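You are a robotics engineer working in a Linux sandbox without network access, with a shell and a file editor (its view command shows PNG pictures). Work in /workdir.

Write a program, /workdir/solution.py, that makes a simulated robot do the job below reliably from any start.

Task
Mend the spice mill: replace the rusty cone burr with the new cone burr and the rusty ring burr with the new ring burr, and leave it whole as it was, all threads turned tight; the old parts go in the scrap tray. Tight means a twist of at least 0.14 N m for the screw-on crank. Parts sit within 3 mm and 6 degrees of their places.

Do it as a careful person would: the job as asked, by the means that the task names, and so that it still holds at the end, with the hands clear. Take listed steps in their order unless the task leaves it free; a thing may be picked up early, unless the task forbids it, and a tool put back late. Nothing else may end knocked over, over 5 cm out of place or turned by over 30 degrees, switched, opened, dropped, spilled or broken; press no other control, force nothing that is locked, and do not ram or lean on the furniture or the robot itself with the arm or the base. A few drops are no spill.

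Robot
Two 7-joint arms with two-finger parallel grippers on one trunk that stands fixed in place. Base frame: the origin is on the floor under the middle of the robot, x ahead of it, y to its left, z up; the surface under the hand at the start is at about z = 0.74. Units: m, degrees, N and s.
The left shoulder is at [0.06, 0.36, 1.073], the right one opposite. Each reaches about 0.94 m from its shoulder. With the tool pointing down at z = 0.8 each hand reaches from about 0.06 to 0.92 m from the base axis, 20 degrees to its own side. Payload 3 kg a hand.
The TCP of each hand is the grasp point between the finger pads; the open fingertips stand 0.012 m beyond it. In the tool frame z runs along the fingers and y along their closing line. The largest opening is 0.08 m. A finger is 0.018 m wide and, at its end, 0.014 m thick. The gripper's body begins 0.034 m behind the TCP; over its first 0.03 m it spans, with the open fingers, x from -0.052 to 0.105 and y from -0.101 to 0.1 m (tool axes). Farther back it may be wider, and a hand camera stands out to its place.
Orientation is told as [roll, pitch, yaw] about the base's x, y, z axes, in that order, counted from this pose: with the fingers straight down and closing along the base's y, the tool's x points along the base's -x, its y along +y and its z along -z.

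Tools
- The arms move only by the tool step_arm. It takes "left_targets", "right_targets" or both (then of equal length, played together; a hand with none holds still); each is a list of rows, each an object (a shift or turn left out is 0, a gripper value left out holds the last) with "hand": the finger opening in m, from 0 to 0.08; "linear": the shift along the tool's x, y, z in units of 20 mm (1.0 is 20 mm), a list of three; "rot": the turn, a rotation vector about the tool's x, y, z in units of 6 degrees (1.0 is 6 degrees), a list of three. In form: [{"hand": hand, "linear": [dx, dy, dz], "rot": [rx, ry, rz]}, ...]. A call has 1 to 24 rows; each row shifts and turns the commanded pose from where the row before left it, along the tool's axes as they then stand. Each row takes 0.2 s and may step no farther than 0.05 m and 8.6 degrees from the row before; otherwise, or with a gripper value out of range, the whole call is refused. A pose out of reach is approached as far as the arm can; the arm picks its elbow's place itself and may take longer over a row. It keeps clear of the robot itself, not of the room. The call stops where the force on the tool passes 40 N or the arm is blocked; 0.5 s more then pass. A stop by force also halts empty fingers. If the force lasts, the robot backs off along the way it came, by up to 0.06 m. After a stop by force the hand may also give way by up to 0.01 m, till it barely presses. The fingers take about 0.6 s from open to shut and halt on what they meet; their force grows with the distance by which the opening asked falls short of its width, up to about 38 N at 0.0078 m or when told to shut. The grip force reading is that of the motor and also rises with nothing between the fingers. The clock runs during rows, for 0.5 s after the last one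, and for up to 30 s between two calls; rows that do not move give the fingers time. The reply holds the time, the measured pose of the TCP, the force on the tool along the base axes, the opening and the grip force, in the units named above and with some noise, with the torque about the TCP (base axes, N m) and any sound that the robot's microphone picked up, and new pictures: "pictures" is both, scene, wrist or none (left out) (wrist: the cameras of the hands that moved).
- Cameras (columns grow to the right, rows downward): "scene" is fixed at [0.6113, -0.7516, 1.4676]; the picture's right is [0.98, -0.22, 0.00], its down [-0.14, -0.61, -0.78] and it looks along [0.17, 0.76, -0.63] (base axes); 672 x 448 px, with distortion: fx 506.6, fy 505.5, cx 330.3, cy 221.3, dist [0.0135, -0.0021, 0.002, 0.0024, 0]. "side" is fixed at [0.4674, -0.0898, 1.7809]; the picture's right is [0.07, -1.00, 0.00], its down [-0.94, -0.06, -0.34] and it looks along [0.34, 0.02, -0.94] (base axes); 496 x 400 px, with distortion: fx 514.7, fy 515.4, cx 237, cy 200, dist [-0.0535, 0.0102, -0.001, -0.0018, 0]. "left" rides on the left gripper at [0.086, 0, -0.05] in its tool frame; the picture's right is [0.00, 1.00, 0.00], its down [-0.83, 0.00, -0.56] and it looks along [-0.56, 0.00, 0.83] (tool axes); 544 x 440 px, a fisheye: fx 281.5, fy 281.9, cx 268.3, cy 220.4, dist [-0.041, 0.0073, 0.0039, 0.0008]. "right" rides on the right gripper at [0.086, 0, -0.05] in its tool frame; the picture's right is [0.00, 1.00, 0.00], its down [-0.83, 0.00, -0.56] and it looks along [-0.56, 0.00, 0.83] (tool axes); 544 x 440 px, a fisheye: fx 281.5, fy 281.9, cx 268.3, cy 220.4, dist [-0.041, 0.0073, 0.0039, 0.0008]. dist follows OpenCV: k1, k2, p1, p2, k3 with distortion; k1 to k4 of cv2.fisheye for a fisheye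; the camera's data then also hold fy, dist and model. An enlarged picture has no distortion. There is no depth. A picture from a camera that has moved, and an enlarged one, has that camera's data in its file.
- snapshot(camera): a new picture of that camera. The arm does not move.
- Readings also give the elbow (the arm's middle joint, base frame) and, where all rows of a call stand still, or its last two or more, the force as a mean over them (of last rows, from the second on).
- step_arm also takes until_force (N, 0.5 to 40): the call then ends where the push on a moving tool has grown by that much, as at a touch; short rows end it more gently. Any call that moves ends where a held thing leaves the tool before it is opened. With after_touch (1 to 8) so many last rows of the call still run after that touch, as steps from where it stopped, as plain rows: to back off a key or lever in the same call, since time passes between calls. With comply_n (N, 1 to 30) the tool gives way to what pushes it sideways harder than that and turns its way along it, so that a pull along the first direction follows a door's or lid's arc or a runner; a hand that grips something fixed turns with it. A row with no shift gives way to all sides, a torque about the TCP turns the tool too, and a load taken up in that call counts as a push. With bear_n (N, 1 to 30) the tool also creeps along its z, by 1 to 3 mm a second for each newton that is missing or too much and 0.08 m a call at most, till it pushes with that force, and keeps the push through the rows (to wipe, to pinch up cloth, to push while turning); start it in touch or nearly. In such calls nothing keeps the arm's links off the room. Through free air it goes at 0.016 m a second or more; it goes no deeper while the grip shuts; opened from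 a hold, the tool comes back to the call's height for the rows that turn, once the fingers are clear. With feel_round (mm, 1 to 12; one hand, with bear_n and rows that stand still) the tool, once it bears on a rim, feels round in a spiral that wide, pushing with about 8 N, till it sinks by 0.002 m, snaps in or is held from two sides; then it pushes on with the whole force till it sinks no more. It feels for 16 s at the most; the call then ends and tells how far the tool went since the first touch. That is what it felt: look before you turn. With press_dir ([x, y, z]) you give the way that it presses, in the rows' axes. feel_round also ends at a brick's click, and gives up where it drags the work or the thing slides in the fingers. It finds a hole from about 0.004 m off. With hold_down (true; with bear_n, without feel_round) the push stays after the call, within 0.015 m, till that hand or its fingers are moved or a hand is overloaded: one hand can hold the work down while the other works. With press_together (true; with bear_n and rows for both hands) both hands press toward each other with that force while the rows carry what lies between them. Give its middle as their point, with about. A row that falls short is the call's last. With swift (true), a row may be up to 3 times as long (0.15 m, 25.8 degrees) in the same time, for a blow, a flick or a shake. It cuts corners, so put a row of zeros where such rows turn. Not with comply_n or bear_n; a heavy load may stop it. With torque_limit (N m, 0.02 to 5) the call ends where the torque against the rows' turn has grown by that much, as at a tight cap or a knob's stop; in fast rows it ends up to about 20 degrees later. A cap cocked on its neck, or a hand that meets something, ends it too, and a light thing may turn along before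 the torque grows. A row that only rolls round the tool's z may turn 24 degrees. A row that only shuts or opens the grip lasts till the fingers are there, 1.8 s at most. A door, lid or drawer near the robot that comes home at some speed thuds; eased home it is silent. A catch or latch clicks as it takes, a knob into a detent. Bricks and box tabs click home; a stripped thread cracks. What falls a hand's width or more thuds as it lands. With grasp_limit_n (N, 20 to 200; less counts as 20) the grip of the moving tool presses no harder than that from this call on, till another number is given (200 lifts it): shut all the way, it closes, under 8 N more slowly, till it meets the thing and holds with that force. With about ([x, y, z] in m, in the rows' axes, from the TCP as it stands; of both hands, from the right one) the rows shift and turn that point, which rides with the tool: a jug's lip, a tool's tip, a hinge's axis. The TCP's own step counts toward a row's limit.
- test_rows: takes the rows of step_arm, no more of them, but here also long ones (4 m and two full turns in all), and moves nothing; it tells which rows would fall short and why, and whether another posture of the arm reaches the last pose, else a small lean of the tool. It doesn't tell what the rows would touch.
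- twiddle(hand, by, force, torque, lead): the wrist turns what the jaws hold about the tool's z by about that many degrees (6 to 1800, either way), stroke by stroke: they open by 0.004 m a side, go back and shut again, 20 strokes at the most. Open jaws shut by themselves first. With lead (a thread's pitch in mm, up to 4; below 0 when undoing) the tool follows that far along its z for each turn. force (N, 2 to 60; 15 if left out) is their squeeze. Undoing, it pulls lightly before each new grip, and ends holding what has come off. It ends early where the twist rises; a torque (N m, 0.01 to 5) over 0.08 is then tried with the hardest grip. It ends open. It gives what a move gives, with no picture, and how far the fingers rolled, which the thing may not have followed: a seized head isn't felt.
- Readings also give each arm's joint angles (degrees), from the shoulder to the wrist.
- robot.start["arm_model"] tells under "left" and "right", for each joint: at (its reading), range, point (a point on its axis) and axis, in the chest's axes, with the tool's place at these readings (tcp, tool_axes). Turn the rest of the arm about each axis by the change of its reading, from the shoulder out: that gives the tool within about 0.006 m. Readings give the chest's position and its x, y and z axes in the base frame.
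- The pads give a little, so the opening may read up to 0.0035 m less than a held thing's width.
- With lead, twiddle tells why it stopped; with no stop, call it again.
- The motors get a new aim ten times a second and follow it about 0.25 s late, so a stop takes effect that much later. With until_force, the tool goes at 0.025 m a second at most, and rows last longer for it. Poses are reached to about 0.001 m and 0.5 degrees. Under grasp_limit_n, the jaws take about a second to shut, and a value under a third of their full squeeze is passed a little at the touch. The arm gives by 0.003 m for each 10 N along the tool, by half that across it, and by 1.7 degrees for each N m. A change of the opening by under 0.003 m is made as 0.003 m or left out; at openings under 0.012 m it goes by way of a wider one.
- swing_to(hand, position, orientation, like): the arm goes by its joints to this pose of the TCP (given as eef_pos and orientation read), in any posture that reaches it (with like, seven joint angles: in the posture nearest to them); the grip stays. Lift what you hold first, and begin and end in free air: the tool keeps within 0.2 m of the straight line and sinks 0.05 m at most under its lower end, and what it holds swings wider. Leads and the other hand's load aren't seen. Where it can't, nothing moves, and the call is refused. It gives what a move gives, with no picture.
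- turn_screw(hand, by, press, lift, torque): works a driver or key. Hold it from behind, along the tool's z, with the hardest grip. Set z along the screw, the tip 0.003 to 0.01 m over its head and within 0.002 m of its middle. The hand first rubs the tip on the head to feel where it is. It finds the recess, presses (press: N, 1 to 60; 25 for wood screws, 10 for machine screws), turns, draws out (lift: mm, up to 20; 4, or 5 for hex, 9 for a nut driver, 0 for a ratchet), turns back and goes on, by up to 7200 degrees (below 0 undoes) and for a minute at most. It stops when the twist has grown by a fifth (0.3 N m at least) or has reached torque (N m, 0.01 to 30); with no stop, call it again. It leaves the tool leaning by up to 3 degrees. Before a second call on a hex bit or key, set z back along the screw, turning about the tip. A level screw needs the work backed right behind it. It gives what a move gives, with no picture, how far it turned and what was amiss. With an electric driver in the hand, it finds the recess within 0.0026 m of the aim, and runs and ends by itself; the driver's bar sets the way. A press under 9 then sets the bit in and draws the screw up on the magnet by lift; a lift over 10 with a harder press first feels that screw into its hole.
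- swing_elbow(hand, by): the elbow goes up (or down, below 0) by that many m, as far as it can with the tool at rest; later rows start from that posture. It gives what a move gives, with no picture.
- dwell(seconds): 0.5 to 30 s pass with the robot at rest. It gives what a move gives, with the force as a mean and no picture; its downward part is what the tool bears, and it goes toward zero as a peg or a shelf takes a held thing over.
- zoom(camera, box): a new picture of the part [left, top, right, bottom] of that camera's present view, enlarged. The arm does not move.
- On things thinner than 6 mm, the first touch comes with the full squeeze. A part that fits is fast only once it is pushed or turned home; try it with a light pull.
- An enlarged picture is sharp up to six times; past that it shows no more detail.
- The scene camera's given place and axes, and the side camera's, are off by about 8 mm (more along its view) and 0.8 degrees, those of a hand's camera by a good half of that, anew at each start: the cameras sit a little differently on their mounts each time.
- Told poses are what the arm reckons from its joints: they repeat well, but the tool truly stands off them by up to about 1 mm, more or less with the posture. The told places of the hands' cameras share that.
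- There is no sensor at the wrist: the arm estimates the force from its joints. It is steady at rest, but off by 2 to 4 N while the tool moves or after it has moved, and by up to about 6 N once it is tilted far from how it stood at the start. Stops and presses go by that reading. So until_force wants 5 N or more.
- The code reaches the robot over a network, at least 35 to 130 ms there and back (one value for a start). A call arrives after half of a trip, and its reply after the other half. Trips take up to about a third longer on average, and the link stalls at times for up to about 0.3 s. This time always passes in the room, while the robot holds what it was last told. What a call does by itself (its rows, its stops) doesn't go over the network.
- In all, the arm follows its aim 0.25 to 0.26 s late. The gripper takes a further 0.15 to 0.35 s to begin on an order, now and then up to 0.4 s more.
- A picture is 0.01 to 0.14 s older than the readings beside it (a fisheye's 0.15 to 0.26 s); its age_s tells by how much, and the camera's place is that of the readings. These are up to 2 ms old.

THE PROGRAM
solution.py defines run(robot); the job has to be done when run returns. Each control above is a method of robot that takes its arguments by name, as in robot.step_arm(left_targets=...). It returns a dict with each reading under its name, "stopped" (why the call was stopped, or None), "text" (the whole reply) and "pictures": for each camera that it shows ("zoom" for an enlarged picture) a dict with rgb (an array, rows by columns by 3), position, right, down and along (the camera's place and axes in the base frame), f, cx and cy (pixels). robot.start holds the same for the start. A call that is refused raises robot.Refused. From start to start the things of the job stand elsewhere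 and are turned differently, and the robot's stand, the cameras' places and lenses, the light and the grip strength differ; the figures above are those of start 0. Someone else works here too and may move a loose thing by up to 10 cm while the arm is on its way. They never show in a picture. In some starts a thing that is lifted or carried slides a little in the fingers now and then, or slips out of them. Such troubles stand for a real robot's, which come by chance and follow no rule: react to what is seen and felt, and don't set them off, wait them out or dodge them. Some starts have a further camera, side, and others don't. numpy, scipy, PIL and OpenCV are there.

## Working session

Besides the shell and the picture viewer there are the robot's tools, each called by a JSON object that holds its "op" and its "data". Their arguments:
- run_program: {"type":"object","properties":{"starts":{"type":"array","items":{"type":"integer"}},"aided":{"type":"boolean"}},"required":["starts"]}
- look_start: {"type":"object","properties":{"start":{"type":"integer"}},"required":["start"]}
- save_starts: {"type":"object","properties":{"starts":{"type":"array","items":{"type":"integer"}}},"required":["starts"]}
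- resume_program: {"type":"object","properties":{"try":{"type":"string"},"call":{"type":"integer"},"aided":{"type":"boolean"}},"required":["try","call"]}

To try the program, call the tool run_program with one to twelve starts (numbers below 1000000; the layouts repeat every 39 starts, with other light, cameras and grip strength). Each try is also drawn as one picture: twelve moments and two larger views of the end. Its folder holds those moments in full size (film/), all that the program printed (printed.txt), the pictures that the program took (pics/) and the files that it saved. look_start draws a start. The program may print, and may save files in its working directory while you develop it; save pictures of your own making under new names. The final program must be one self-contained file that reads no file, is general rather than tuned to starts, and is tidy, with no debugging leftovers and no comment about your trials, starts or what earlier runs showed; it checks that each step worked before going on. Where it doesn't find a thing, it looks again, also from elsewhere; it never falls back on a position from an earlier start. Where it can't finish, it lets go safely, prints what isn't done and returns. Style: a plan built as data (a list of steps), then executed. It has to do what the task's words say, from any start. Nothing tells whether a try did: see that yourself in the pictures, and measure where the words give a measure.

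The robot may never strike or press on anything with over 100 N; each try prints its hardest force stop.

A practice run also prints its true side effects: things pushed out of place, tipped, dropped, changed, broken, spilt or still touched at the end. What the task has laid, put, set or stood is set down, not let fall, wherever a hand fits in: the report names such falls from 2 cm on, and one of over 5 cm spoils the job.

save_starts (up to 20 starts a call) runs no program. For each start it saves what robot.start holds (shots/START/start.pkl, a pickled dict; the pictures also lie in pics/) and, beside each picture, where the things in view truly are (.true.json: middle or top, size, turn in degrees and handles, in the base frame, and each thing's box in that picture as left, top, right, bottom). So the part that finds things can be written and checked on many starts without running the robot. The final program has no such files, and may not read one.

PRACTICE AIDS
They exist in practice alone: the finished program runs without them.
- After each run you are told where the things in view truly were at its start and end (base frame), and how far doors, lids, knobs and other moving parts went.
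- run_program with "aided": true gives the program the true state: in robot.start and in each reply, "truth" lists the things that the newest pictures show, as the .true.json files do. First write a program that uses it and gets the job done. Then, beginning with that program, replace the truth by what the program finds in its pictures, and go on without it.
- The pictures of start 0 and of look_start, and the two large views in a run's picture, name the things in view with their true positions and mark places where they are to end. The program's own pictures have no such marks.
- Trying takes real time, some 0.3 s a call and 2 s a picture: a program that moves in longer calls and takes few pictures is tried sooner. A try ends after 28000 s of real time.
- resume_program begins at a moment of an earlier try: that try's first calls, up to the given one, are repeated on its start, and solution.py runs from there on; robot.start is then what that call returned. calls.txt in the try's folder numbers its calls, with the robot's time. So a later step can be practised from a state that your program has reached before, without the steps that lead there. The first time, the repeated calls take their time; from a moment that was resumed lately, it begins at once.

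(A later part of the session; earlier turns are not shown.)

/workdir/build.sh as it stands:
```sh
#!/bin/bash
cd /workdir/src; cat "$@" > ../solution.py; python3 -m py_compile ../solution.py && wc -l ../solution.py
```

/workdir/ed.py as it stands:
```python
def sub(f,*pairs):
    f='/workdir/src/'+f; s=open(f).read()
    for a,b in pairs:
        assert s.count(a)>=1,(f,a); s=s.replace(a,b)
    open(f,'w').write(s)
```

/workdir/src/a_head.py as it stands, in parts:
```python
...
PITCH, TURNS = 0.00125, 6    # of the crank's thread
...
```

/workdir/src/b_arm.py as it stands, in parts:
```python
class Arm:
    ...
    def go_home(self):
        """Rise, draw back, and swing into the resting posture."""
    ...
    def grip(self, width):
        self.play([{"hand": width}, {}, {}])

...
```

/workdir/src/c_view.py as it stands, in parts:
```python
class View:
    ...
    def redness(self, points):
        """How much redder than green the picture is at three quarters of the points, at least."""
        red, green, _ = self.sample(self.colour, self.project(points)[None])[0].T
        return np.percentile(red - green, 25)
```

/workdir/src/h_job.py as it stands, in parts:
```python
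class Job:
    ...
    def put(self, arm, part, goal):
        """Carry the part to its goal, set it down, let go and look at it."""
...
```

```bash
cd /workdir/src && cat d_shapes.py d_things.py e_room.py f_eyes.py
```

```text
def line(start, end, normal=(0, 0, 0), girth=0.0):
    """Outline points [place, tangent, normal, girth].

    A point is seen from where its normal faces; its girth sets it aside, across the line of sight."""
    start, end = np.array(start, float), np.array(end, float)
    count = int(np.clip(np.linalg.norm(end - start) / 0.004, 2, 14))
    places = start + np.outer((np.arange(count) + 0.5) / count, end - start)
    return np.hstack([places, np.tile([*(end - start) / count, *normal, girth], (count, 1))])


def circle(radius, z, outward=0.0, upward=1.0, x=0.0):
    count = int(np.clip(radius * 1400, 12, 40))
    radial = rotation(np.arange(count) * 360 / count)[..., 0]
    tangents = np.cross(UP, radial) * 2 * np.pi * radius / count
    return np.hstack([radial * radius + [x, 0, z], tangents, radial * outward + UP * upward, np.zeros((count, 1))])


def flanks(radius, low, high, x=0.0):
    return np.vstack([line([x, 0, low], [x, 0, high], girth=side * radius) for side in (-1, 1)])


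def rectangle(x, y, z, outward=0.0, upward=1.0):
    corners = np.array([[x, y, z], [-x, y, z], [-x, -y, z], [x, -y, z], [x, y, z]])
    normals = np.array([[0, 1, 0], [-1, 0, 0], [0, -1, 0], [1, 0, 0]]) * outward + UP * upward
    return np.vstack([line(*side) for side in zip(corners, corners[1:], normals)])


def raised(outline, z):
    return outline + np.eye(10)[2] * z


RIM = np.vstack([circle(0.0499, 0.0544), circle(0.0473, 0.0545)])
COLLAR = np.vstack([circle(0.025, 0.094), circle(0.029, 0.0935), circle(0.004, 0.1672)])


class Thing:
    """Something on the table; place is the middle of its foot, and lean the tilt of its axis along its yaw."""

    def __init__(self, name, where, rounds, details=(), undersides=(), rests=(), **measures):
        self.name, self.where, self.seen = name, where, where == "mill"
        self.place, self.yaw, self.lean, self.spin = None, 0.0, 0.0, 0.0
        self.rounds, self.outline = np.vstack(rounds), np.vstack([*rounds, *details])
        self.fallen_outline = np.vstack([self.outline, *undersides])
        self.rests = [(0, 0, 0), *rests]
        self.__dict__.update(measures)

    def pose(self):
        return np.array([*self.place, self.yaw, self.lean, self.spin])

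    def point(self, height):
        """The point of its axis that far from its foot."""
        return self.place + rotation(self.yaw, self.lean) @ UP * height

    def blocks(self):
        """Blocks (middle, yaw, half sizes, corner radius, top) that cover it."""
        if self.name == "mill":
            return [(self.place, self.yaw, 0.066, 0.008, TABLE + 0.05), (self.place, self.yaw, 0.06, 0.003, PLATE),
                    (self.place, 0, 0, 0.005, SHAFT)]
        if self.name == "tray":
            walls = (((0.078, 0), (0, 0.058)), ((0, 0.058), (0.078, 0)))
            return [(self.place + side * rotation(self.yaw) @ [*middle, 0], self.yaw, half, 0.002, TABLE + 0.018)
                    for middle, half in walls for side in (-1, 1)]
        return [(self.place, 0, 0, self.radius, self.place[2] + self.height)]


def make_things():
    """period: turn after which it looks the same (0 if round); rests: foot height, lean and spin when fallen over;
    seat: height of the foot on the mill; entry: how far above that the part meets the mill;
    hold: height of the pads above the foot; turns: yaws of the hand, from the part's, that grip it."""
    burr = dict(seat=PLATE, period=0, tilt=LEAN, turns=np.arange(0, 360, 10))
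    ring = dict(burr, radius=0.023, height=0.024, entry=0.02, hold=0.022, width=0.0455, opening=0.07,
                rounds=[circle(0.0188, 0.0238), circle(0.0218, 0.024), circle(0.023, 0.0228, 0.7),
                        circle(0.0158, 0, -1, 0.3), circle(0.023, 0.001, 1, 0)],
                undersides=[circle(0.0158, 0, 0, -1), circle(0.0225, 0, 0, -1), flanks(0.023, 0, 0.024)],
                rests=[(0.024, -180, 0), (0.023, -90, 0)], core=circle(0.021, 0.02))
    cone = dict(burr, radius=0.0145, height=0.042, entry=0.08, hold=0.037, width=0.0164, opening=0.045,
                rounds=[circle(0.0086, 0.042, 0.2), circle(0.0046, 0.042), circle(0.0146, 0.0002, 1, 0.2)],
                undersides=[circle(0.0146, 0, 0, -1), circle(0.0046, 0, 0, -1), flanks(0.0135, 0, 0.008),
                            flanks(0.011, 0.008, 0.018), flanks(0.0086, 0.022, 0.042)],
                rests=[(0.0145, -98, 0)], core=circle(0.0066, 0.038))
    things = [
        Thing("mill", "table", [rectangle(0.062, 0.062, 0.0855), rectangle(0.068, 0.068, 0.004, 1, -0.15)],
              radius=0.075, height=0.15, period=90),
        Thing("tray", "table", [rectangle(0.08, 0.06, 0.025)], radius=0.09, height=0.025, period=180),
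        Thing("crank", "mill", [circle(0.0134, 0.022), circle(0.0038, 0.022), circle(0.014, 0.0005, 1, 0)],
              details=[circle(0.0105, 0.034, x=0.0635),
                       *(line([0.015, y, 0.0025], [0.052, y, 0.0025]) for y in (-0.0067, 0.0067))],
              undersides=[flanks(0.0137, 0, 0.022), flanks(0.0112, 0.018, 0.034, x=0.0635)],
              rests=[(0.014, -90, -90), (0.014, -90, 90)],
              radius=0.078, height=0.038, period=360, seat=HUB, entry=0.005, hold=0.018,
              width=0.0272, opening=0.044, tilt=0, turns=np.array([75, 105, 255, 285]), wound=TURNS),
        Thing("hopper", "mill", [RIM, circle(0.011, 0.062), circle(0.0046, 0.062)],
              details=[line([0.012 * x, y, 0.0565], [0.046 * x, y, 0.0565]) for x in (-1, 1) for y in (-0.006, 0.006)],
              radius=0.051, height=0.062, period=180, seat=PLATE + 0.006, entry=0.03, hold=0.055,
              width=0.0217, opening=0.038, tilt=0, turns=np.array([0, 180])),
        Thing("rusty ring", "mill", **ring),
        Thing("rusty cone", "mill", **cone),
        Thing("new ring", "table", **ring),
        Thing("new cone", "table", **cone),
    ]
    return {thing.name: thing for thing in things}


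class TableMap:
    """The table from above: where it is bare, and where pale, tall things (the leaflet, walls) stand."""

    CELL = 0.004
    CORNER = np.array([0.15, -0.9])

    def __init__(self):
        self.cells = self.CORNER + self.CELL * grid(np.arange(280), np.arange(420)).reshape(280, 420, 2)
        self.bare = np.zeros(self.cells.shape[:2], bool)
        self.pale = self.bare.copy()

    def top_view(self, view, image, height=0.0):
        return view.sample(image, view.project(np.dstack([self.cells, np.full(self.bare.shape, TABLE + height)])))

    def colours(self, view, height=0.0):
        """Logarithms of red, green and blue against those of the table, and where the bare table shows."""
        colour = self.top_view(view, view.colour, height)
        middle = (np.abs(self.cells - [0.6, 0]) < [0.2, 0.6]).all(-1) & (colour.max(-1) > 3)
        red, green, blue = np.moveaxis(colour - np.median(colour[middle], 0), -1, 0)
        return red, green, blue, (green - red > -0.09) & (green - blue > -0.12) & (green > -1)

    def suspects(self, view, thing, others):
        """The places where a picture most suggests a thing, away from the others."""
        size, height = np.hypot(thing.radius, thing.height / 2), thing.height / 2
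        red, green, _, bare = self.colours(view, height)
        spread = lambda image, by: cv2.GaussianBlur(np.float32(image), (0, 0), by / self.CELL)
        if thing.name in ("mill", "tray"):
            sign = (red - green > 0.9) & (red > -0.6) if thing.name == "tray" else ~bare & (green < -0.7) & (red < -0.2)
            shown = self.top_view(view, view.colour, height).max(-1) > 0.5
            score = spread(sign & shown & (np.abs(self.cells - [0.6, 0]) < [0.35, 0.6]).all(-1), size / 2)
        else:
            sharp = self.top_view(view, cv2.blur(np.linalg.norm(view.edges, axis=-1) ** 8, (3, 3)), height)
            reach = np.arange(-30, 31) * self.CELL
            border = np.float32(np.abs(np.hypot(reach, reach[:, None]) - 1.2 * size - 0.008) < 0.008)
            score = spread(sharp, size / 2) * cv2.filter2D(np.float32(bare), -1, border / border.sum()) ** 4
        for other in others:
            score[np.linalg.norm(self.cells - other.place[:2], axis=-1) < other.radius] = 0
        places = []
        for _ in range(5):
            places.append(np.array([*self.cells.reshape(-1, 2)[score.argmax()], TABLE]))
            score[np.linalg.norm(self.cells - places[-1][:2], axis=-1) < 1.5 * size] = 0
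        return places

    def add(self, view):
        _, green, blue, bare = self.colours(view)
        self.bare |= bare
        self.pale |= ~bare & (np.minimum(green, blue) > -0.5)
        tall = cv2.morphologyEx(np.uint8(self.pale & ~self.bare), cv2.MORPH_OPEN, np.ones((7, 7)))
        taken = cv2.morphologyEx(np.uint8(~self.bare), cv2.MORPH_OPEN, np.ones((3, 3)))
        self.to_tall, self.to_taken = (self.CELL * cv2.distanceTransform(1 - mask, cv2.DIST_L2, 5)
                                       for mask in (tall, taken))

    def lookup(self, layer, points):
        index = np.round((points[..., :2] - self.CORNER) / self.CELL).astype(int).clip(0, np.array(layer.shape) - 1)
        return layer[index[..., 0], index[..., 1]]

    def gap(self, points):
        """Distance of points from the tall things, which lean back a little."""
        height = points[..., 2] - TABLE
        away = self.lookup(self.to_tall, points)
        return np.maximum(away + 0.3 * np.minimum(height, 0.27), height - 0.27)


def hand_balls(opening):
    """Balls [x, y, z, radius] that cover the hand, in tool axes from the middle of the pads."""
    balls = [(0, side * (opening / 2 + y), z, 0.013) for side in (-1, 1) for y, z in ((0.005, 0), (0.016, -0.022))]
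    balls += [(0, y, z, 0.029) for y in np.linspace(-0.078, 0.078, 7) for z in (-0.064, -0.098)]
    balls += [(-0.04, 0, -0.061, 0.019), (-0.04, 0, -0.08, 0.019), (0.092, 0, -0.071, 0.03),
              (0, 0, -0.14, 0.05), (0, -0.06, -0.145, 0.035), (0, 0, -0.19, 0.06)]
    return np.array(balls)


def block_gap(points, middle, yaw, half, radius, top):
    """Distance of points from an upright block with rounded corners that stands on the table."""
    local = (points[..., :2] - middle[:2]) @ rotation(yaw)[:2, :2]
    across = np.linalg.norm(np.maximum(np.abs(local) - half, 0), axis=-1) - radius
    return np.hypot(np.maximum(across, 0), np.maximum(points[..., 2] - top, 0))


class Eyes:
    """Finds things by fitting their outlines to enlarged pictures."""

    def __init__(self, things, table):
        self.things, self.table, self.mill = things, table, things["mill"]

    def mounted(self):
        return [part for part in self.things.values() if part.where == "mill"]

    def outline(self, thing, lean):
        """What shows of a thing; for the mill, with the parts that are on it."""
        if thing is not self.mill:
            return thing.fallen_outline if lean else thing.outline
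        hopper = self.things["hopper"]
        parts, collar = ([hopper], []) if hopper.where == "mill" else (self.mounted(), [COLLAR])
        return np.vstack([thing.outline, *collar, *(raised(part.rounds, part.seat - TABLE) for part in parts)])

    def fit(self, view, thing, pose, reach, turn):
        """The best pose of a thing within reach and turn of a given one, and its share."""
        step = np.clip(thing.radius / 14, 0.002, 0.005 if thing.name in ("mill", "tray") else 0.003)
        depth = 0 if view.arm.mount.any() else step
        pose, share = view.fit(self.outline(thing, pose[4]), pose, [reach, reach, depth, turn, 0, 0], step)
        if not thing.period:
            core = pose[:3] + thing.core[:, :3] @ rotation(*pose[3:5]).T
            log("red", thing.name, view.redness(core), share)
            share *= (view.redness(core) > 0.35) == thing.name.startswith("rusty")
        return pose, share

    def note(self, thing, pose):
        thing.place, thing.seen = pose[:3], True
        thing.yaw, thing.lean, thing.spin = pose[3:]
        if thing is self.mill:
            thing.place = at_height(thing.place, TABLE)
            for part in self.mounted():
                part.place = at_height(thing.place, part.seat if part.place is None else part.place[2])

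    def sight(self, arm, thing):
        """Measure a thing where it is expected; gives how far off it is."""
        before = thing.place
        size = np.hypot(thing.radius, thing.height / 2)
        view = arm.look(thing.point(0.6 * thing.height), size + 0.015)
        reach = 0.1 if thing.name in ("mill", "tray") else 0.015
        pose, share = self.fit(view, thing, thing.pose(), reach, 20 if thing.lean else thing.period / 2)
        log("sight", thing.name, share, (pose - thing.pose()) * [1e3, 1e3, 1e3, 1, 1, 1], *truth(thing, pose))
        if share < SEEN:
            (self.mill if thing.where == "mill" else thing).seen = thing.seen = False
            raise Trouble(f"the {thing.name} is not where it was")
        self.note(thing, pose)
        return np.linalg.norm(thing.place - before)

    def find(self, arm, thing):
        """Search what the camera shows for a thing; a part that was lost may lie in any way, and on other things."""
        others = [other for other in self.things.values() if other is not thing and other.seen and other.where == "table"]
        spots = [(place, 0.04, "table") for place in self.table.suspects(arm.snapshot(), thing, others)]
        lost = thing.place is not None and hasattr(thing, "seat")
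        if lost:
            spots += [(at_height(self.mill.place, thing.seat), 0.003, "mill"),
                      (at_height(self.mill.place, PLATE), 0.055, "table"),
                      (at_height(self.things["tray"].place, TRAY_FLOOR), 0.065, "tray")]
            spots.sort(key=lambda spot: max(np.linalg.norm((spot[0] - thing.place)[:2]), 0.02) - 0.1 * spot[0][2])
        for place, reach, where in spots:
            if not arm.shows(arm.pose, place, 0.12):
                continue
            view = arm.look(place + thing.height / 2 * UP, np.hypot(thing.radius, thing.height / 2) + reach)
            fits = [(None, 0)]
            for rise, lean, spin in thing.rests if lost and where != "mill" else thing.rests[:1]:
                if max(share for _, share in fits) < 0.6:
                    pose = np.array([*place + rise * UP, thing.yaw, lean, spin])
                    fits.append(self.fit(view, thing, pose, reach, 180 if lean % 180 else thing.period / 2))
            pose, share = max(fits, key=lambda fit: fit[1])
            log("find", thing.name, where, place, [round(float(s), 2) for _, s in fits[1:]], pose, *truth(thing, pose))
            if share > FOUND:
                thing.where = where
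                self.note(thing, pose)
                return True
        return False

    def in_hand(self, arm, part):
        """Measure how a part sits in the hand."""
        heading = rotation(arm.pose[3])
        moves = np.eye(6)
        moves[:3, :3] = heading.T
        moves[4, :3] = -np.radians(part.hold) * heading[:, 0]
        pose = np.array([*arm.pose[:3] + arm.axes @ part.offset, arm.pose[3], 0, 0])
        view = arm.look(pose[:3] + 0.7 * part.hold * UP, part.rounds[:, 0].max() + 0.018)
        before = pose
        pose, share = view.fit(part.rounds, pose, [0.008, 0.001, 0.01, 0, 16, 0], 0.002, moves, doubt=12)
        log("inhand", part.name, share, (pose[:3] - arm.pose[:3] + part.hold * UP) @ heading * 1e3, pose[4], "w", arm.width, *truth(part, pose))
        if share < SEEN or abs(pose[4]) > 8:
            return False
        part.offset = arm.axes.T @ (pose[:3] - arm.pose[:3])
        return True

    def rim(self, arm):
        """A picture of the hopper's rim and the rim's middle in the camera's axes; or None."""
        hopper = self.things["hopper"]
        view = arm.look(hopper.point(0.0545), 0.075)
        pose, share = view.fit(RIM, hopper.pose(), [0.027, 0.027, 0.021, 0, 0, 0], 0.003)
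        place, axes = view.frame()
        log("rim", share, (pose - hopper.pose())[:3] * 1e3)
        return (view, (pose[:3] + 0.0545 * UP - place) @ axes) if share > FOUND else None

    def calibrate(self, arm, sightings):
        """Find how the camera sits on its mount from its pictures of the rim; tells whether they agree."""
        def misses(unknown):
            arm.mount = unknown[:6]
            rim = np.r_[unknown[6:], self.things["hopper"].seat + 0.0545]
            seen = [(rim - view.frame()[0]) @ view.frame()[1] - local for view, local in sightings]
            return np.r_[np.concatenate(seen) / 0.0006, unknown[:3] / 0.008, np.degrees(unknown[3:6]) / 0.5]

        best = least_squares(misses, np.r_[np.zeros(6), self.mill.place[:2]], x_scale=1e-3)
        self.note(self.mill, np.r_[best.x[6:], TABLE, self.mill.yaw, 0, 0])
        log("calibrate", arm.hand, len(sightings), best.x[:3] * 1e3, np.abs(misses(best.x)[:-6]).max() * 0.6)
        return np.abs(misses(best.x)[:-6]).max() < 3
```

```bash
cd /workdir/src && cat g_plan.py h_job.py dev.py; cat mk build.sh ed.py
```

```text
class Planner:
    """Chooses arms, hand poses and parking places."""

    def __init__(self, robot, arms, things, table):
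        self.robot, self.arms, self.things, self.table = robot, arms, things, table

    def clearance(self, arm, joints, part):
        """Least gap between the arm and the things, leaving out those that it is working on."""
        place, tool, joint_points, joint_axes = arm.chain(joints)
        balls = hand_balls(part.opening if part else 0.08)
        forearm = [joint_points[:, 4] * (1 - back) + joint_points[:, 3] * back + side * joint_axes[:, 5]
                   for back in (0, 0.3) for side in (-0.06, 0.06)]
        points = np.hstack([place[:, None] + balls[:, :3] @ tool.swapaxes(1, 2), np.stack(forearm, 1)])
        radii = np.r_[balls[:, 3], [0.065] * len(forearm)]
        gap = self.table.gap(points) - radii
        for thing in self.things.values():
            if thing is not part and thing.place is not None and thing.where != "hand":
                gaps = np.min([block_gap(points, *block) for block in thing.blocks()], 0) - radii
                if part and "mill" in (thing.name, thing.where):
                    gaps[np.linalg.norm(place[:, :2] - thing.place[:2], axis=1) < 0.01] = 1
                gap = np.minimum(gap, gaps * (2.5 if thing.name == "tray" else 1))
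        for other in self.arms:
            if other is not arm:
                away = np.linalg.norm(points[..., :2] - other.home[:2], axis=-1) - 0.12
                gap = np.minimum(gap, np.maximum(away, other.home[2] - 0.02 - points[..., 2]) - radii)
        return gap.min(1)

    def route(self, start, targets, roll=0):
        """Corners of the way up, across and down to each target, with a roll there."""
        start = np.broadcast_to(start, targets.shape)
        return [start, *(at_height(pose, np.maximum(pose[..., 2], TRAVEL)) for pose in (start, targets)),
                targets, targets + [0, 0, 0, roll, 0]]

    def rate(self, arm, targets, part=None, roll=0, from_home=False):
        """Each target with its yaw wound the better way round, and a score that is positive if it can be reached."""
        start, joints = (arm.home, arm.home_joints) if from_home else (arm.pose, arm.joints)
        near = wrap(targets[:, 3] - start[3])
        both = np.vstack([targets, targets])
        both[:, 3] = start[3] + np.r_[near, near - 360 * np.sign(near)]
        joints, score = np.tile(joints, (len(both), 1)), np.ones(len(both))
        corners = self.route(start, both, roll)
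        for leg in range(1, len(corners)):
            for poses in between(corners[leg - 1], corners[leg], 0.04, 15):
                joints, spare = arm.follow(joints, poses)
                score = np.minimum(score, (spare - 3) / (25 if leg > 2 else 1))
                if leg > 2:
                    score = np.minimum(score, (self.clearance(arm, joints, part) - 0.002) / 0.03)
        score *= 1 - np.abs(both[:, 3] - start[3]) / 3600
        better = score.reshape(2, -1).argmax(0) * len(targets) + np.arange(len(targets))
        return both[better], score[better]

    def choose(self, arm, targets, merits, part=None, roll=0):
        """The best target that the robot, too, says it can reach, if need be by way of home; or None."""
        for other in self.arms:
            if other is not arm:
                other.go_home()
        enough = 0.6 * np.minimum(self.rate(arm, targets, part, roll, from_home=True)[1], merits).max()
        for least in (max(enough, 0), 0):
            wound, scores = self.rate(arm, targets, part, roll)
            scores = np.minimum(scores, merits)
            for _ in range(6):
                if scores.max() <= least:
                    break
                target = wound[scores.argmax()]
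                corners = self.route(arm.pose, target)
                poses = [*np.linspace(corners[1], corners[2], 18), target]
                reply = self.robot.test_rows(**{f"{arm.hand}_targets": arm.rows(poses)})
                if not any("fall short" in key for key in reply):
                    return target
                scores[(np.abs(wound - target) < [0.05, 0.05, 1, 25, 90]).all(1)] = 0
            arm.go_home()
        return None

    def free_spots(self, part, count=12):
        """Bare places on the table for a part, well away from everything else yet near the mill."""
        spots = grid(np.arange(0.38, 0.74, 0.035), np.arange(-0.56, 0.43, 0.035), [TABLE])
        room = self.table.lookup(self.table.to_taken, spots) + 0.05
        for thing in self.things.values():
            if thing.place is not None:
                room = np.minimum(room, np.min([block_gap(spots, *block) for block in thing.blocks()], 0))
        room -= part.radius
        merit = np.minimum(room, 0.12) - 0.15 * np.linalg.norm(spots - self.things["mill"].place, axis=1)
        return spots[[index for index in np.argsort(-merit) if room[index] > 0.03][:count]]

    def tray_spots(self, part):
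        tray = self.things["tray"]
        spots = tray.place + grid([-0.04, 0, 0.04], [-0.018, 0, 0.018], [TRAY_FLOOR - TABLE]) @ rotation(tray.yaw).T
        for other in self.things.values():
            if other.where == "tray" and other is not part:
                spots = spots[np.linalg.norm(spots - other.place, axis=1) > part.radius + other.radius + 0.015]
        return spots

    def places(self, part, goal, tilt, turns):
        """Hand poses that put a part, held at one of the turns, down at a goal; their merits; the roll needed there."""
        mill = self.things["mill"]
        if goal == "mill":
            spots = [at_height(mill.place, part.seat)]
            yaws = mill.yaw + part.built + np.asarray(turns) if part.period else part.turns
        else:
            spots = self.tray_spots(part) if goal == "tray" else self.free_spots(part)
            yaws = np.arange(0, 360, 20 if tilt else 60)
        if not len(spots):
            raise Trouble(f"there is no room for the {part.name}")
        targets = np.array([[*spot + part.hold * UP, yaw, tilt] for spot in spots for yaw in yaws])
        merits = np.linspace(0.9, 0.7 if goal == "table" else 0.9, len(targets)) + 0.1 * (goal != "table")
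        return targets, merits, -150 if (part.name, goal) == ("crank", "mill") else 0

    def grasps(self, part, tilt):
        """Hand poses that grip a part; one that lies is taken so that tilting the hand raises its top."""
        point = part.point(part.hold)
        if part.lean:
            point[2] = max(point[2], part.place[2] - 0.0095 if part.lean == -180 else part.place[2])
        return np.array([[*point, part.yaw + turn, tilt] for turn in ([0] if part.lean % 180 else part.turns)])

    def transfer(self, part, goal):
        """Arm, grasp and next stop for a part: the goal if one arm can do it well, else a place on the way."""
        if part.lean:
            ways = [("table", tilt, worth) for tilt, worth in ((-22, 1.0), (-10, 0.3), (5, 0.1))]
        else:
            tilts = {part.tilt} if part.where == "mill" else {0, part.tilt / 2, part.tilt}
            ways = [(goal, part.tilt, 1.0)] + [("table", tilt, 0.25) for tilt in tilts if goal != "table"]
        options = []
        for arm in self.arms:
            for stop, tilt, worth in ways:
                grasps = self.grasps(part, tilt)
                scores = self.rate(arm, grasps, part, from_home=True)[1]
                if scores.max() > 0:
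                    targets, merits, roll = self.places(part, stop, min(tilt - part.lean, STEEPEST), part.turns)
                    merits = np.minimum(merits, self.rate(arm, targets, part, roll, from_home=True)[1])
                    merits = merits if part.period and stop == "mill" else merits.max()
                    at_work = np.linalg.norm(arm.pose[:3] - arm.home[:3]) > 0.05
                    value = np.minimum(scores, merits).max() * worth * (1.1 if at_work else 1)
                    options.append((value, arm, grasps, merits, stop))
        for value, arm, grasps, merits, stop in sorted(options, key=lambda option: -option[0]):
            grasp = self.choose(arm, grasps, merits, part) if value > 0 else None
            if grasp is not None:
                return arm, grasp, stop
        return None

    def viewpoint(self, arm, point, turn, tilt, height, aside=0.0):
        """A hand pose that shows a point from a height, drawn towards the shoulder as far as need be; or None."""
        outward = point[:2] - arm.model["point"][0, :2]
        yaw = np.degrees(np.arctan2(outward[1], outward[0])) - arm.side * turn
        pose = np.array([*point + rotation(yaw) @ [0.05 * tilt / LEAN, aside, 0], yaw, tilt])
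        poses = at_height(pose, height) - np.outer(np.arange(7) * 0.025, [*outward / np.linalg.norm(outward), 0, 0, 0])
        poses = poses[[arm.shows(pose, point) for pose in poses]]
        return self.choose(arm, poses, np.linspace(0.4, 0.2, len(poses))) if len(poses) else None


class Job:
    """The steps of the plan."""

    def __init__(self, robot):
        self.arms = [Arm(robot, "right"), Arm(robot, "left")]
        self.things = make_things()
        self.mill = self.things["mill"]
        self.table = TableMap()
        self.eyes = Eyes(self.things, self.table)
        self.planner = Planner(robot, self.arms, self.things, self.table)

    def survey(self):
        for arm, (_, pose) in zip(self.arms, LOOKOUTS):
            arm.through(np.array(pose, float))
        for arm in self.arms:
            self.table.add(arm.snapshot())

    def find(self, *names):
        for name in names:
            if not any(self.eyes.find(arm, self.things[name]) for arm in self.lookouts(self.things[name])):
                raise Trouble(f"the {name} is not to be found")

    def lookouts(self, thing):
        """Bring a camera to one place after another, those nearest to where a thing last was first."""
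        places = LOOKOUTS
        if thing.place is not None:
            yield min(self.arms, key=lambda arm: np.linalg.norm((arm.pose[:3] - thing.place)[:2]))
            places = sorted(LOOKOUTS, key=lambda place: np.linalg.norm(place[1][:2] - thing.place[:2]))
        for hand, pose in places:
            arm, pose = self.arms[hand == "left"], np.array(pose, float)
            if np.abs(arm.pose - pose)[:3].max() > 0.01:
                pose = self.planner.choose(arm, pose[None], 1.0)
                if pose is None:
                    continue
                arm.travel(pose)
            yield arm

    def calibrate(self, hand):
        """Calibrate a hand camera on the hopper's rim, then note how the parts are turned on the mill."""
        arm, hopper = self.arms[hand == "left"], self.things["hopper"]
        for _ in range(3):
            sightings = []
            for view in CALIBRATION_VIEWS:
                pose = self.planner.viewpoint(arm, hopper.point(0.0545), *view)
                if pose is not None:
                    arm.travel(pose)
                    sightings += filter(None, [self.eyes.rim(arm)])
            if len(sightings) > 1 and self.eyes.calibrate(arm, sightings):
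                self.eyes.sight(arm, self.mill)
                for part in hopper, self.things["crank"]:
                    self.eyes.sight(arm, part)
                    part.built = part.yaw - self.mill.yaw
                return
            self.find("mill")
        raise Trouble(f"the {hand} camera cannot be calibrated")

    def move(self, name, goal):
        """Bring a part to its goal, by way of the table if need be, and start afresh after each mishap."""
        part = self.things[name]
        part.settled = False
        for _ in range(14):
            self.find(*[thing.name for thing in self.things.values() if not thing.seen])
            if part.where != "hand":
                way = self.planner.transfer(part, goal)
                if way is None and part.where == goal == "tray":
                    return
                if way is None:
                    raise Trouble(f"no arm can take the {name}")
                arm, grasp, stop = way
                log("transfer", name, arm.hand, grasp, stop)
            try:
                if part.where != "hand":
                    self.pick(arm, part, grasp)
                self.put(arm, part, stop)
            except Trouble as trouble:
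                print(f"Trying again: {trouble}.")
                log("TROUBLE", trouble)
                self.recover(arm, part)
                stop = "table"
            if part.where == goal and part.settled:
                return
        raise Trouble(f"the {name} did not get to the {goal}")

    def withdraw(self):
        """Set down whatever is still held, and take the hands away."""
        for arm in self.arms:
            if arm.load:
                self.put(arm, arm.load, "table")
            arm.go_home()

    def recover(self, arm, part):
        """After a mishap: rise with the part if it is still held, else with open fingers."""
        arm.rest()
        if not (arm.load and abs(arm.width - part.width) < 0.003):
            if arm.load:
                part.where, part.place, part.lean = "table", at_height(arm.pose[:3], TABLE), 0
                arm.load, part.seen = None, False
            arm.grip(part.opening)
        arm.through(at_height(arm.pose, max(arm.pose[2], TRAVEL)))

    def check_grip(self, arm, part):
        if abs(arm.width - part.width) > 0.003:
            raise Trouble(f"the {part.name} is not in the {arm.hand} hand")

    def pick(self, arm, part, grasp):
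        """Look, go down, grip and lift."""
        turn = grasp[3] - part.yaw
        arm.travel(at_height(grasp, TRAVEL))
        arm.grip(part.opening)
        for thing, above in (self.mill if part.where == "mill" else part, 0.045), (part, 0.025):
            if self.eyes.sight(arm, thing) > 0.012:
                raise Trouble(f"the {thing.name} has been moved")
            grasp[:3] = self.planner.grasps(part, grasp[4])[0, :3]
            grasp[3] += wrap(part.yaw + turn - grasp[3], part.period or 360)
            arm.settle(grasp + [0, 0, above, 0, 0])
        if arm.probe(grasp[2]):
            raise Trouble(f"the hand met something above the {part.name}")
        arm.settle(grasp)
        arm.grip(0)
        self.check_grip(arm, part)
        part.turn, part.upright = turn, grasp[4] - part.lean
        part.offset = tool_axes(grasp).T @ (part.place - grasp[:3])
        if (part.name, part.where) == ("crank", "mill"):
            self.unscrew(arm, part)
        if part.where == "mill" and arm.probe(part.seat + part.hold + part.entry + 0.006):
            raise Trouble(f"the {part.name} does not come off")
        part.where, arm.load = "hand", part
        arm.through(at_height(arm.pose, TRAVEL))
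        self.check_grip(arm, part)

    def put(self, arm, part, goal):
        """Carry the part to its goal, set it down, let go and look at it."""
        tilt = min(part.upright, STEEPEST)
        targets, merits, roll = self.planner.places(part, goal, tilt, [part.turn])
        target = self.planner.choose(arm, targets, merits, part, roll)
        log("put", part.name, goal, target)
        if target is None:
            raise Trouble(f"the {arm.hand} arm cannot put the {part.name} down")
        spot = target[:3] - part.hold * UP
        arm.travel(at_height(target, TRAVEL))
        self.check_grip(arm, part)
        if goal != "table":
            before = self.things[goal].place
            if self.eyes.sight(arm, self.things[goal]) > 0.012:
                raise Trouble(f"the {goal} has been moved")
            spot += self.things[goal].place - before
        self.lower(arm, part, goal, spot, target)
        part.where, arm.load = goal, None
        part.place, part.yaw, part.lean, part.spin = spot, arm.pose[3] - part.turn, 0, 0
        if (part.name, goal) == ("crank", "mill"):
            self.screw(arm, part)
        arm.grip(part.opening)
        arm.through(at_height(arm.pose, arm.pose[2] + 0.045))
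        off = self.eyes.sight(arm, part)
        askew = wrap(part.yaw - self.mill.yaw - part.built, 180) if part.name == "hopper" else 0
        part.settled = goal != "mill" or (off < 0.004 and abs(askew) < 4)
        log("settled", part.settled, off * 1e3, askew)
        arm.through(at_height(arm.pose, TRAVEL))

    def lower(self, arm, part, goal, spot, target):
        """Bring the foot of the held part down on a spot, by sight and then by touch."""
        lean = np.radians(part.upright - target[4])
        foot = spot + UP * (min(part.radius, 0.023) * np.sin(lean) + part.height * max(-np.cos(lean), 0))
        for above in (0.02, 0.006):
            measured = not lean and self.eyes.in_hand(arm, part)
            if goal == "mill" and not measured:
                raise Trouble(f"the {part.name} sits askew in the hand")
            target[:3] = foot - tool_axes(target) @ part.offset
            arm.settle(at_height(target, min(target[2] + above + (part.entry if goal == "mill" else 0.01), TRAVEL)))
            self.check_grip(arm, part)
        rest = target[2]
        touched = arm.probe(rest - (0.005 if goal == "mill" else 0.012), 0.003)
        log("touch", touched, (arm.pose[2] - rest) * 1000)
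        if goal == "mill" and arm.pose[2] > rest + 0.002:
            arm.feel()
            log("feel", (arm.pose[2] - rest) * 1000, (arm.pose - target)[:2] * 1000)
        self.check_grip(arm, part)
        if abs(arm.pose[2] - rest) > (0.003 if goal == "mill" else 0.012):
            raise Trouble(f"the {part.name} does not go down on the {goal}")

    def stroke(self, arm, crank, way, **options):
        """Turn the crank up (way 1) or down (-1) its thread as far as the wrist goes; gives the reason for a stop."""
        before = arm.pose[3]
        angle = min((arm.roll_room()[way > 0] - 15) // 30 * 30, STROKE)
        stop = arm.roll(way * angle, **options) if angle > 0 else None
        crank.wound -= (arm.pose[3] - before) / 360
        crank.seat = crank.place[2] = HUB + PITCH * np.clip(TURNS - crank.wound, 0, TURNS)
        log("stroke", crank.wound, arm.pose, stop and stop[:60])
        return stop

    def regrip(self, arm, crank, way):
        """Let go of the hub, turn back and grip it again."""
        angle = -way * min((arm.roll_room()[way < 0] - 15) // 30 * 30, STROKE)
        pose = np.array([*crank.point(crank.hold), arm.pose[3] + angle, 0])
        arm.grip(crank.opening)
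        arm.roll(angle)
        arm.settle(pose)
        arm.grip(0)
        self.check_grip(arm, crank)

    def comes_off(self, arm):
        """Try the crank with a light pull; it stays in the hand, raised if it is free."""
        pose = arm.pose
        held = arm.probe(pose[2] + 0.006, 0.002)
        log("pull", held, (arm.pose[2] - pose[2]) * 1000)
        if held:
            arm.through(pose)
        return not held

    def unscrew(self, arm, crank):
        while crank.wound > -TURNS:
            self.stroke(arm, crank, 1, lead=PITCH)
            if crank.wound < 1 and self.comes_off(arm):
                crank.wound, crank.seat = 0, HUB + PITCH * TURNS
                return
            self.regrip(arm, crank, 1)
        raise Trouble("the crank does not come off")

    def screw(self, arm, crank):
        """Start the thread under a light push, check that it holds, and turn on until the crank is tight."""
        caught = False
        self.stroke(arm, crank, -1, bear_n=4)
        while crank.wound < TURNS + 3:
            self.regrip(arm, crank, -1)
            pace = 24 if crank.wound < TURNS - 1.9 else 10
            if self.stroke(arm, crank, -1, lead=PITCH, per_row=pace, torque_limit=TIGHT + 0.05):
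                if arm.roll(-5, per_row=0.5, torque_limit=TIGHT):
                    if crank.wound > TURNS - 1.1:
                        return
                    raise Trouble("the crank jams on its thread")
            if crank.wound > 1.2 and not caught:
                caught = not self.comes_off(arm)
                if not caught:
                    crank.wound, crank.seat = 0, HUB + PITCH * TURNS
                    crank.where, arm.load = "hand", crank
                    raise Trouble("the thread did not catch")
        raise Trouble("the crank does not get tight")


def run(robot):
    job = Job(robot)
    for index, (action, *arguments) in enumerate(PLAN):
        try:
            getattr(job, action)(*arguments)
        except (Trouble, robot.Refused) as trouble:
            print(f"Stopped: {trouble}. Not done: {PLAN[index:]}")
            try:
                job.withdraw()
            except (Trouble, robot.Refused) as further:
                print(f"The hands could not be taken away: {further}.")
            return
    print("The mill is mended.")


np.set_printoptions(precision=3, suppress=True, linewidth=200)
NAMES = {"mill": "spice mill", "tray": "scrap", "crank": "screw-on crank", "hopper": "hopper", "rusty ring": "rusty ring burr",
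         "rusty cone": "rusty cone burr", "new ring": "new ring burr", "new cone": "new cone burr"}
class D: t = 0; calls = 0; fresh = {}
def log(*a):
    with open('log.txt', 'a') as f: print(f"[{D.t:.0f} #{D.calls}]", *[round(float(x), 2) if isinstance(x, (float, np.floating)) else x for x in a], file=f)
class Spy:
    def __init__(s, robot):
        s.robot = robot; s.start = robot.start; s.Refused = robot.Refused; s.note(robot.start)
    def note(s, r):
        D.t = r.get('time', D.t)
        if r.get('truth'): D.fresh = {t['name']: t for t in r['truth']}
        return r
    def __getattr__(s, name):
        def call(**k):
            r = s.note(getattr(s.robot, name)(**k)); D.calls += name != 'test_rows'
            if r.get('stopped') and 'as much as was asked' not in r['stopped'] and 'torque grew' not in r['stopped']: log('STOP', name, r['stopped'][:90])
            if 'heard' in r.get('text', ''): log('HEARD', r['text'][r['text'].find('heard'):].split('\n')[0])
            return r
        return call
def truth(thing, pose):
    t = D.fresh.get(NAMES[thing.name])
    if t is None: return ()
    if thing.name == 'tray': return 'err', (pose[:2] - t['top'][:2]) * 1e3
    c = np.array(t['centre']); yaw = t['yaw']
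    if thing.name == 'mill': c = c - rotation(yaw) @ [0, -0.003, 0]
    if thing.name == 'crank': c = c - rotation(yaw + 90) @ [0.0305, 0, 0]
    if t['tilt'] > 12: return 'truth', t['centre'], t['tilt'], yaw
    return 'err', (pose[:3] - [*c[:2], t['foot_top_z'][0]]) * 1e3, 'tilt', t['tilt']
_run = run
def run(robot):
    _run(Spy(robot))cat: mk: No such file or directory
cat: build.sh: No such file or directory
cat: ed.py: No such file or directory
```

```bash
cd /workdir && ls && cat mk build.sh ed.py; ls runs | tail -20
```

```text
__pycache__
ba1.pkl
ba1.py
build.sh
devlib.py
ds.py
ed.py
kin0.py
m1.png
m2.png
map1.py
mk
mont.py
mounts.pkl
old
pics
runs
shots
solution.py
src
src_aided_bak
start0
t_cal.py
t_cand.py
t_hand.py
t_map.py
t_mill.py
t_plan.py
t_prof.py
t_red.py
t_scan.py
t_sight.py
vis0.py
vt.py
./build.sh a_head.py b_arm.py c_view.py d_shapes.py d_things.py e_room.py f_eyes.py g_plan.py h_job.py dev.py "$@"
#!/bin/bash
cd /workdir/src; cat "$@" > ../solution.py; python3 -m py_compile ../solution.py && wc -l ../solution.py
def sub(f,*pairs):
    f='/workdir/src/'+f; s=open(f).read()
    for a,b in pairs:
        assert s.count(a)>=1,(f,a); s=s.replace(a,b)
    open(f,'w').write(s)
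013_start7
013_start8
014_start1
014_start10
014_start11
014_start13
014_start14
014_start16
014_start17
014_start3
014_start5
014_start7
014_start8
014_start9
015_start5
016_start5
017_start5
018_start3
018_start8
019_start3
```

```bash
cd /workdir && python3 - <<'E'
from ed import sub
sub('h_job.py',("pace = 24 if crank.wound < TURNS - 1.9 else 10","pace = 24 if crank.wound < TURNS - 1.9 else 12"),
("""            if arm.load:
                self.put(arm, arm.load, "table")
            arm.go_home()""","""            if arm.load:
                self.put(arm, arm.load, "table")
            else:
                arm.grip(min(arm.width + 0.016, 0.08))
            arm.go_home()"""))
sub('c_view.py',('''"""How much redder than green the picture is at three quarters of the points, at least."""''','''"""How much redder than green the picture is at the points, as a rule."""'''),("np.percentile(red - green, 25)","np.median(red - green)"))
sub('f_eyes.py',("view.redness(core) > 0.35","view.redness(core) > 0.33"))
E
./mk
```

```text
1099 ../solution.py
```

{"op": "run_program", "data": {"starts": [0,1,2,3,4,5], "aided": true}}

```text
start 0: the program ran to its end; ended at 736 s after 443 calls; force stops 0; side effects: none; picture: runs/020_start0/film.png
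truly, at the start (base frame, m): spice mill middle [0.791, -0.103, 0.824], turned -87.0 degrees; new cone burr middle [0.72, -0.309, 0.761], turned 37.0 degrees; new ring burr middle [0.71, -0.221, 0.752], turned -17.0 degrees; hopper middle [0.794, -0.103, 0.865], turned -87.0 degrees; screw-on crank middle [0.824, -0.102, 0.915], turned -87.0 degrees; rusty cone burr middle [0.794, -0.103, 0.849], turned -87.0 degrees; rusty ring burr middle [0.794, -0.103, 0.84], turned -87.0 degrees; scrap top [0.775, 0.17, 0.744], turned -90.0 degrees
truly, at the end (base frame, m): spice mill middle [0.791, -0.103, 0.824], turned -88.0 degrees; new cone burr middle [0.795, -0.103, 0.849], turned 27.0 degrees; new ring burr middle [0.794, -0.102, 0.84], turned -7.0 degrees; hopper middle [0.794, -0.102, 0.865], turned -88.0 degrees; screw-on crank middle [0.824, -0.102, 0.915], turned -89.0 degrees; rusty cone burr middle [0.736, 0.188, 0.765], turned -98.0 degrees; rusty ring burr middle [0.775, 0.152, 0.756], turned -8.0 degrees; scrap top [0.776, 0.17, 0.744], turned -90.0 degrees
Trying again: the hopper does not come off.
The mill is mended.

start 1: the program ran to its end; ended at 681 s after 457 calls; force stops 0; side effects: none; picture: runs/020_start1/film.png
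truly, at the start (base frame, m): spice mill middle [0.569, -0.043, 0.824], turned -82.0 degrees; new cone burr middle [0.773, -0.311, 0.761], turned -4.0 degrees; new ring burr middle [0.65, -0.191, 0.752], turned 51.0 degrees; hopper middle [0.572, -0.042, 0.865], turned -82.0 degrees; screw-on crank middle [0.602, -0.039, 0.915], turned -82.0 degrees; rusty cone burr middle [0.572, -0.042, 0.849], turned -82.0 degrees; rusty ring burr middle [0.572, -0.042, 0.84], turned -82.0 degrees; scrap top [0.675, 0.27, 0.744], turned -90.0 degrees; scrap tray middle [0.675, 0.27, 0.752], turned -90.0 degrees
truly, at the end (base frame, m): spice mill middle [0.569, -0.043, 0.824], turned -82.0 degrees; new cone burr middle [0.573, -0.043, 0.849], turned -5.0 degrees; new ring burr middle [0.573, -0.043, 0.84], turned 51.0 degrees; hopper middle [0.572, -0.043, 0.865], turned -83.0 degrees; screw-on crank middle [0.602, -0.037, 0.916], turned -79.0 degrees; rusty cone burr middle [0.635, 0.252, 0.765], turned 148.0 degrees; rusty ring burr middle [0.675, 0.288, 0.756], turned -13.0 degrees; scrap top [0.676, 0.27, 0.744], turned -90.0 degrees; scrap tray middle [0.676, 0.27, 0.752], turned -90.0 degrees
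The mill is mended.

start 2: the program ran to its end; ended at 570 s after 384 calls; force stops 0; side effects: none; picture: runs/020_start2/film.png
truly, at the start (base frame, m): spice mill middle [0.556, -0.112, 0.824], turned -80.0 degrees; new cone burr middle [0.738, -0.172, 0.761], turned 80.0 degrees; new ring burr middle [0.437, -0.256, 0.752], turned 108.0 degrees; hopper middle [0.559, -0.112, 0.865], turned -80.0 degrees; screw-on crank middle [0.589, -0.106, 0.915], turned -80.0 degrees; rusty cone burr middle [0.559, -0.112, 0.849], turned -80.0 degrees; rusty ring burr middle [0.559, -0.112, 0.84], turned -80.0 degrees; scrap top [0.675, 0.12, 0.744], turned -90.0 degrees
truly, at the end (base frame, m): spice mill middle [0.556, -0.112, 0.824], turned -80.0 degrees; new cone burr middle [0.559, -0.112, 0.849], turned 81.0 degrees; new ring burr middle [0.559, -0.112, 0.84], turned 108.0 degrees; hopper middle [0.361, 0.119, 0.778], turned -166.0 degrees; screw-on crank middle [0.634, -0.413, 0.759], turned -165.0 degrees; rusty cone burr middle [0.635, 0.103, 0.765], turned 118.0 degrees; rusty ring burr middle [0.675, 0.137, 0.756], turned -21.0 degrees; scrap top [0.675, 0.12, 0.744], turned -90.0 degrees
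Trying again: the right arm was stopped: stopped in row 7 (right hand): the held thing left the tool; the commanded pose is now the measured one.
Stopped: the hopper is not to be found. Not done: [('move', 'hopper', 'mill'), ('move', 'crank', 'mill'), ('withdraw',)]

start 3: the program ran to its end; ended at 813 s after 507 calls; force stops 0; side effects: none; picture: runs/020_start3/film.png
truly, at the start (base frame, m): spice mill middle [0.649, -0.116, 0.824], turned -104.0 degrees; new cone burr middle [0.596, -0.326, 0.761], turned -107.0 degrees; new ring burr middle [0.778, -0.186, 0.752], turned -175.0 degrees; hopper middle [0.652, -0.116, 0.865], turned -104.0 degrees; screw-on crank middle [0.681, -0.123, 0.915], turned -104.0 degrees; rusty cone burr middle [0.652, -0.116, 0.849], turned -104.0 degrees; rusty ring burr middle [0.652, -0.116, 0.84], turned -104.0 degrees; scrap top [0.675, 0.22, 0.744], turned -90.0 degrees
truly, at the end (base frame, m): spice mill middle [0.649, -0.116, 0.824], turned -104.0 degrees; new cone burr middle [0.652, -0.117, 0.849], turned -127.0 degrees; new ring burr middle [0.652, -0.117, 0.84], turned 13.0 degrees; hopper middle [0.653, -0.117, 0.865], turned -103.0 degrees; screw-on crank middle [0.682, -0.121, 0.916], turned -99.0 degrees; rusty cone burr middle [0.636, 0.201, 0.765], turned 77.0 degrees; rusty ring burr middle [0.674, 0.239, 0.756], turned -84.0 degrees; scrap top [0.675, 0.22, 0.744], turned -90.0 degrees
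Trying again: the rusty cone does not come off.
The mill is mended.

start 4: the program ran to its end; ended at 702 s after 457 calls; force stops 0; side effects: none; picture: runs/020_start4/film.png
truly, at the start (base frame, m): spice mill middle [0.65, 0.034, 0.824], turned -108.0 degrees; new cone burr middle [0.73, -0.144, 0.761], turned 123.0 degrees; new ring burr middle [0.766, -0.256, 0.752], turned 110.0 degrees; hopper middle [0.653, 0.033, 0.865], turned -108.0 degrees; screw-on crank middle [0.682, 0.024, 0.915], turned -108.0 degrees; rusty cone burr middle [0.653, 0.033, 0.849], turned -108.0 degrees; rusty ring burr middle [0.653, 0.033, 0.84], turned -108.0 degrees; scrap top [0.725, 0.27, 0.744], turned -90.0 degrees
truly, at the end (base frame, m): spice mill middle [0.65, 0.034, 0.824], turned -108.0 degrees; new cone burr middle [0.653, 0.033, 0.849], turned 123.0 degrees; new ring burr middle [0.653, 0.033, 0.84], turned 123.0 degrees; hopper middle [0.654, 0.033, 0.865], turned -108.0 degrees; screw-on crank middle [0.682, 0.023, 0.915], turned -109.0 degrees; rusty cone burr middle [0.681, 0.252, 0.765], turned 77.0 degrees; rusty ring burr middle [0.725, 0.288, 0.756], turned -58.0 degrees; scrap top [0.725, 0.27, 0.744], turned -90.0 degrees
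The mill is mended.

start 5: the program ran to its end; ended at 673 s after 438 calls; force stops 1, the hardest at 40 N; side effects: none; picture: runs/020_start5/film.png
truly, at the start (base frame, m): spice mill middle [0.632, 0.055, 0.824], turned -94.0 degrees; new cone burr middle [0.761, -0.216, 0.761], turned -91.0 degrees; new ring burr middle [0.627, -0.187, 0.752], turned -150.0 degrees; hopper middle [0.635, 0.054, 0.865], turned -94.0 degrees; screw-on crank middle [0.665, 0.052, 0.915], turned -94.0 degrees; rusty cone burr middle [0.635, 0.054, 0.849], turned -94.0 degrees; rusty ring burr middle [0.635, 0.054, 0.84], turned -94.0 degrees; scrap top [0.675, 0.22, 0.744], turned -90.0 degrees
truly, at the end (base frame, m): spice mill middle [0.633, 0.055, 0.824], turned -94.0 degrees; new cone burr middle [0.636, 0.054, 0.849], turned -93.0 degrees; new ring burr middle [0.636, 0.054, 0.84], turned -149.0 degrees; hopper middle [0.636, 0.054, 0.865], turned -96.0 degrees; screw-on crank middle [0.666, 0.051, 0.915], turned -96.0 degrees; rusty cone burr middle [0.716, 0.206, 0.765], turned -4.0 degrees; rusty ring burr middle [0.675, 0.237, 0.756], turned -34.0 degrees; scrap top [0.675, 0.22, 0.744], turned -90.0 degrees
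The mill is mended.
```

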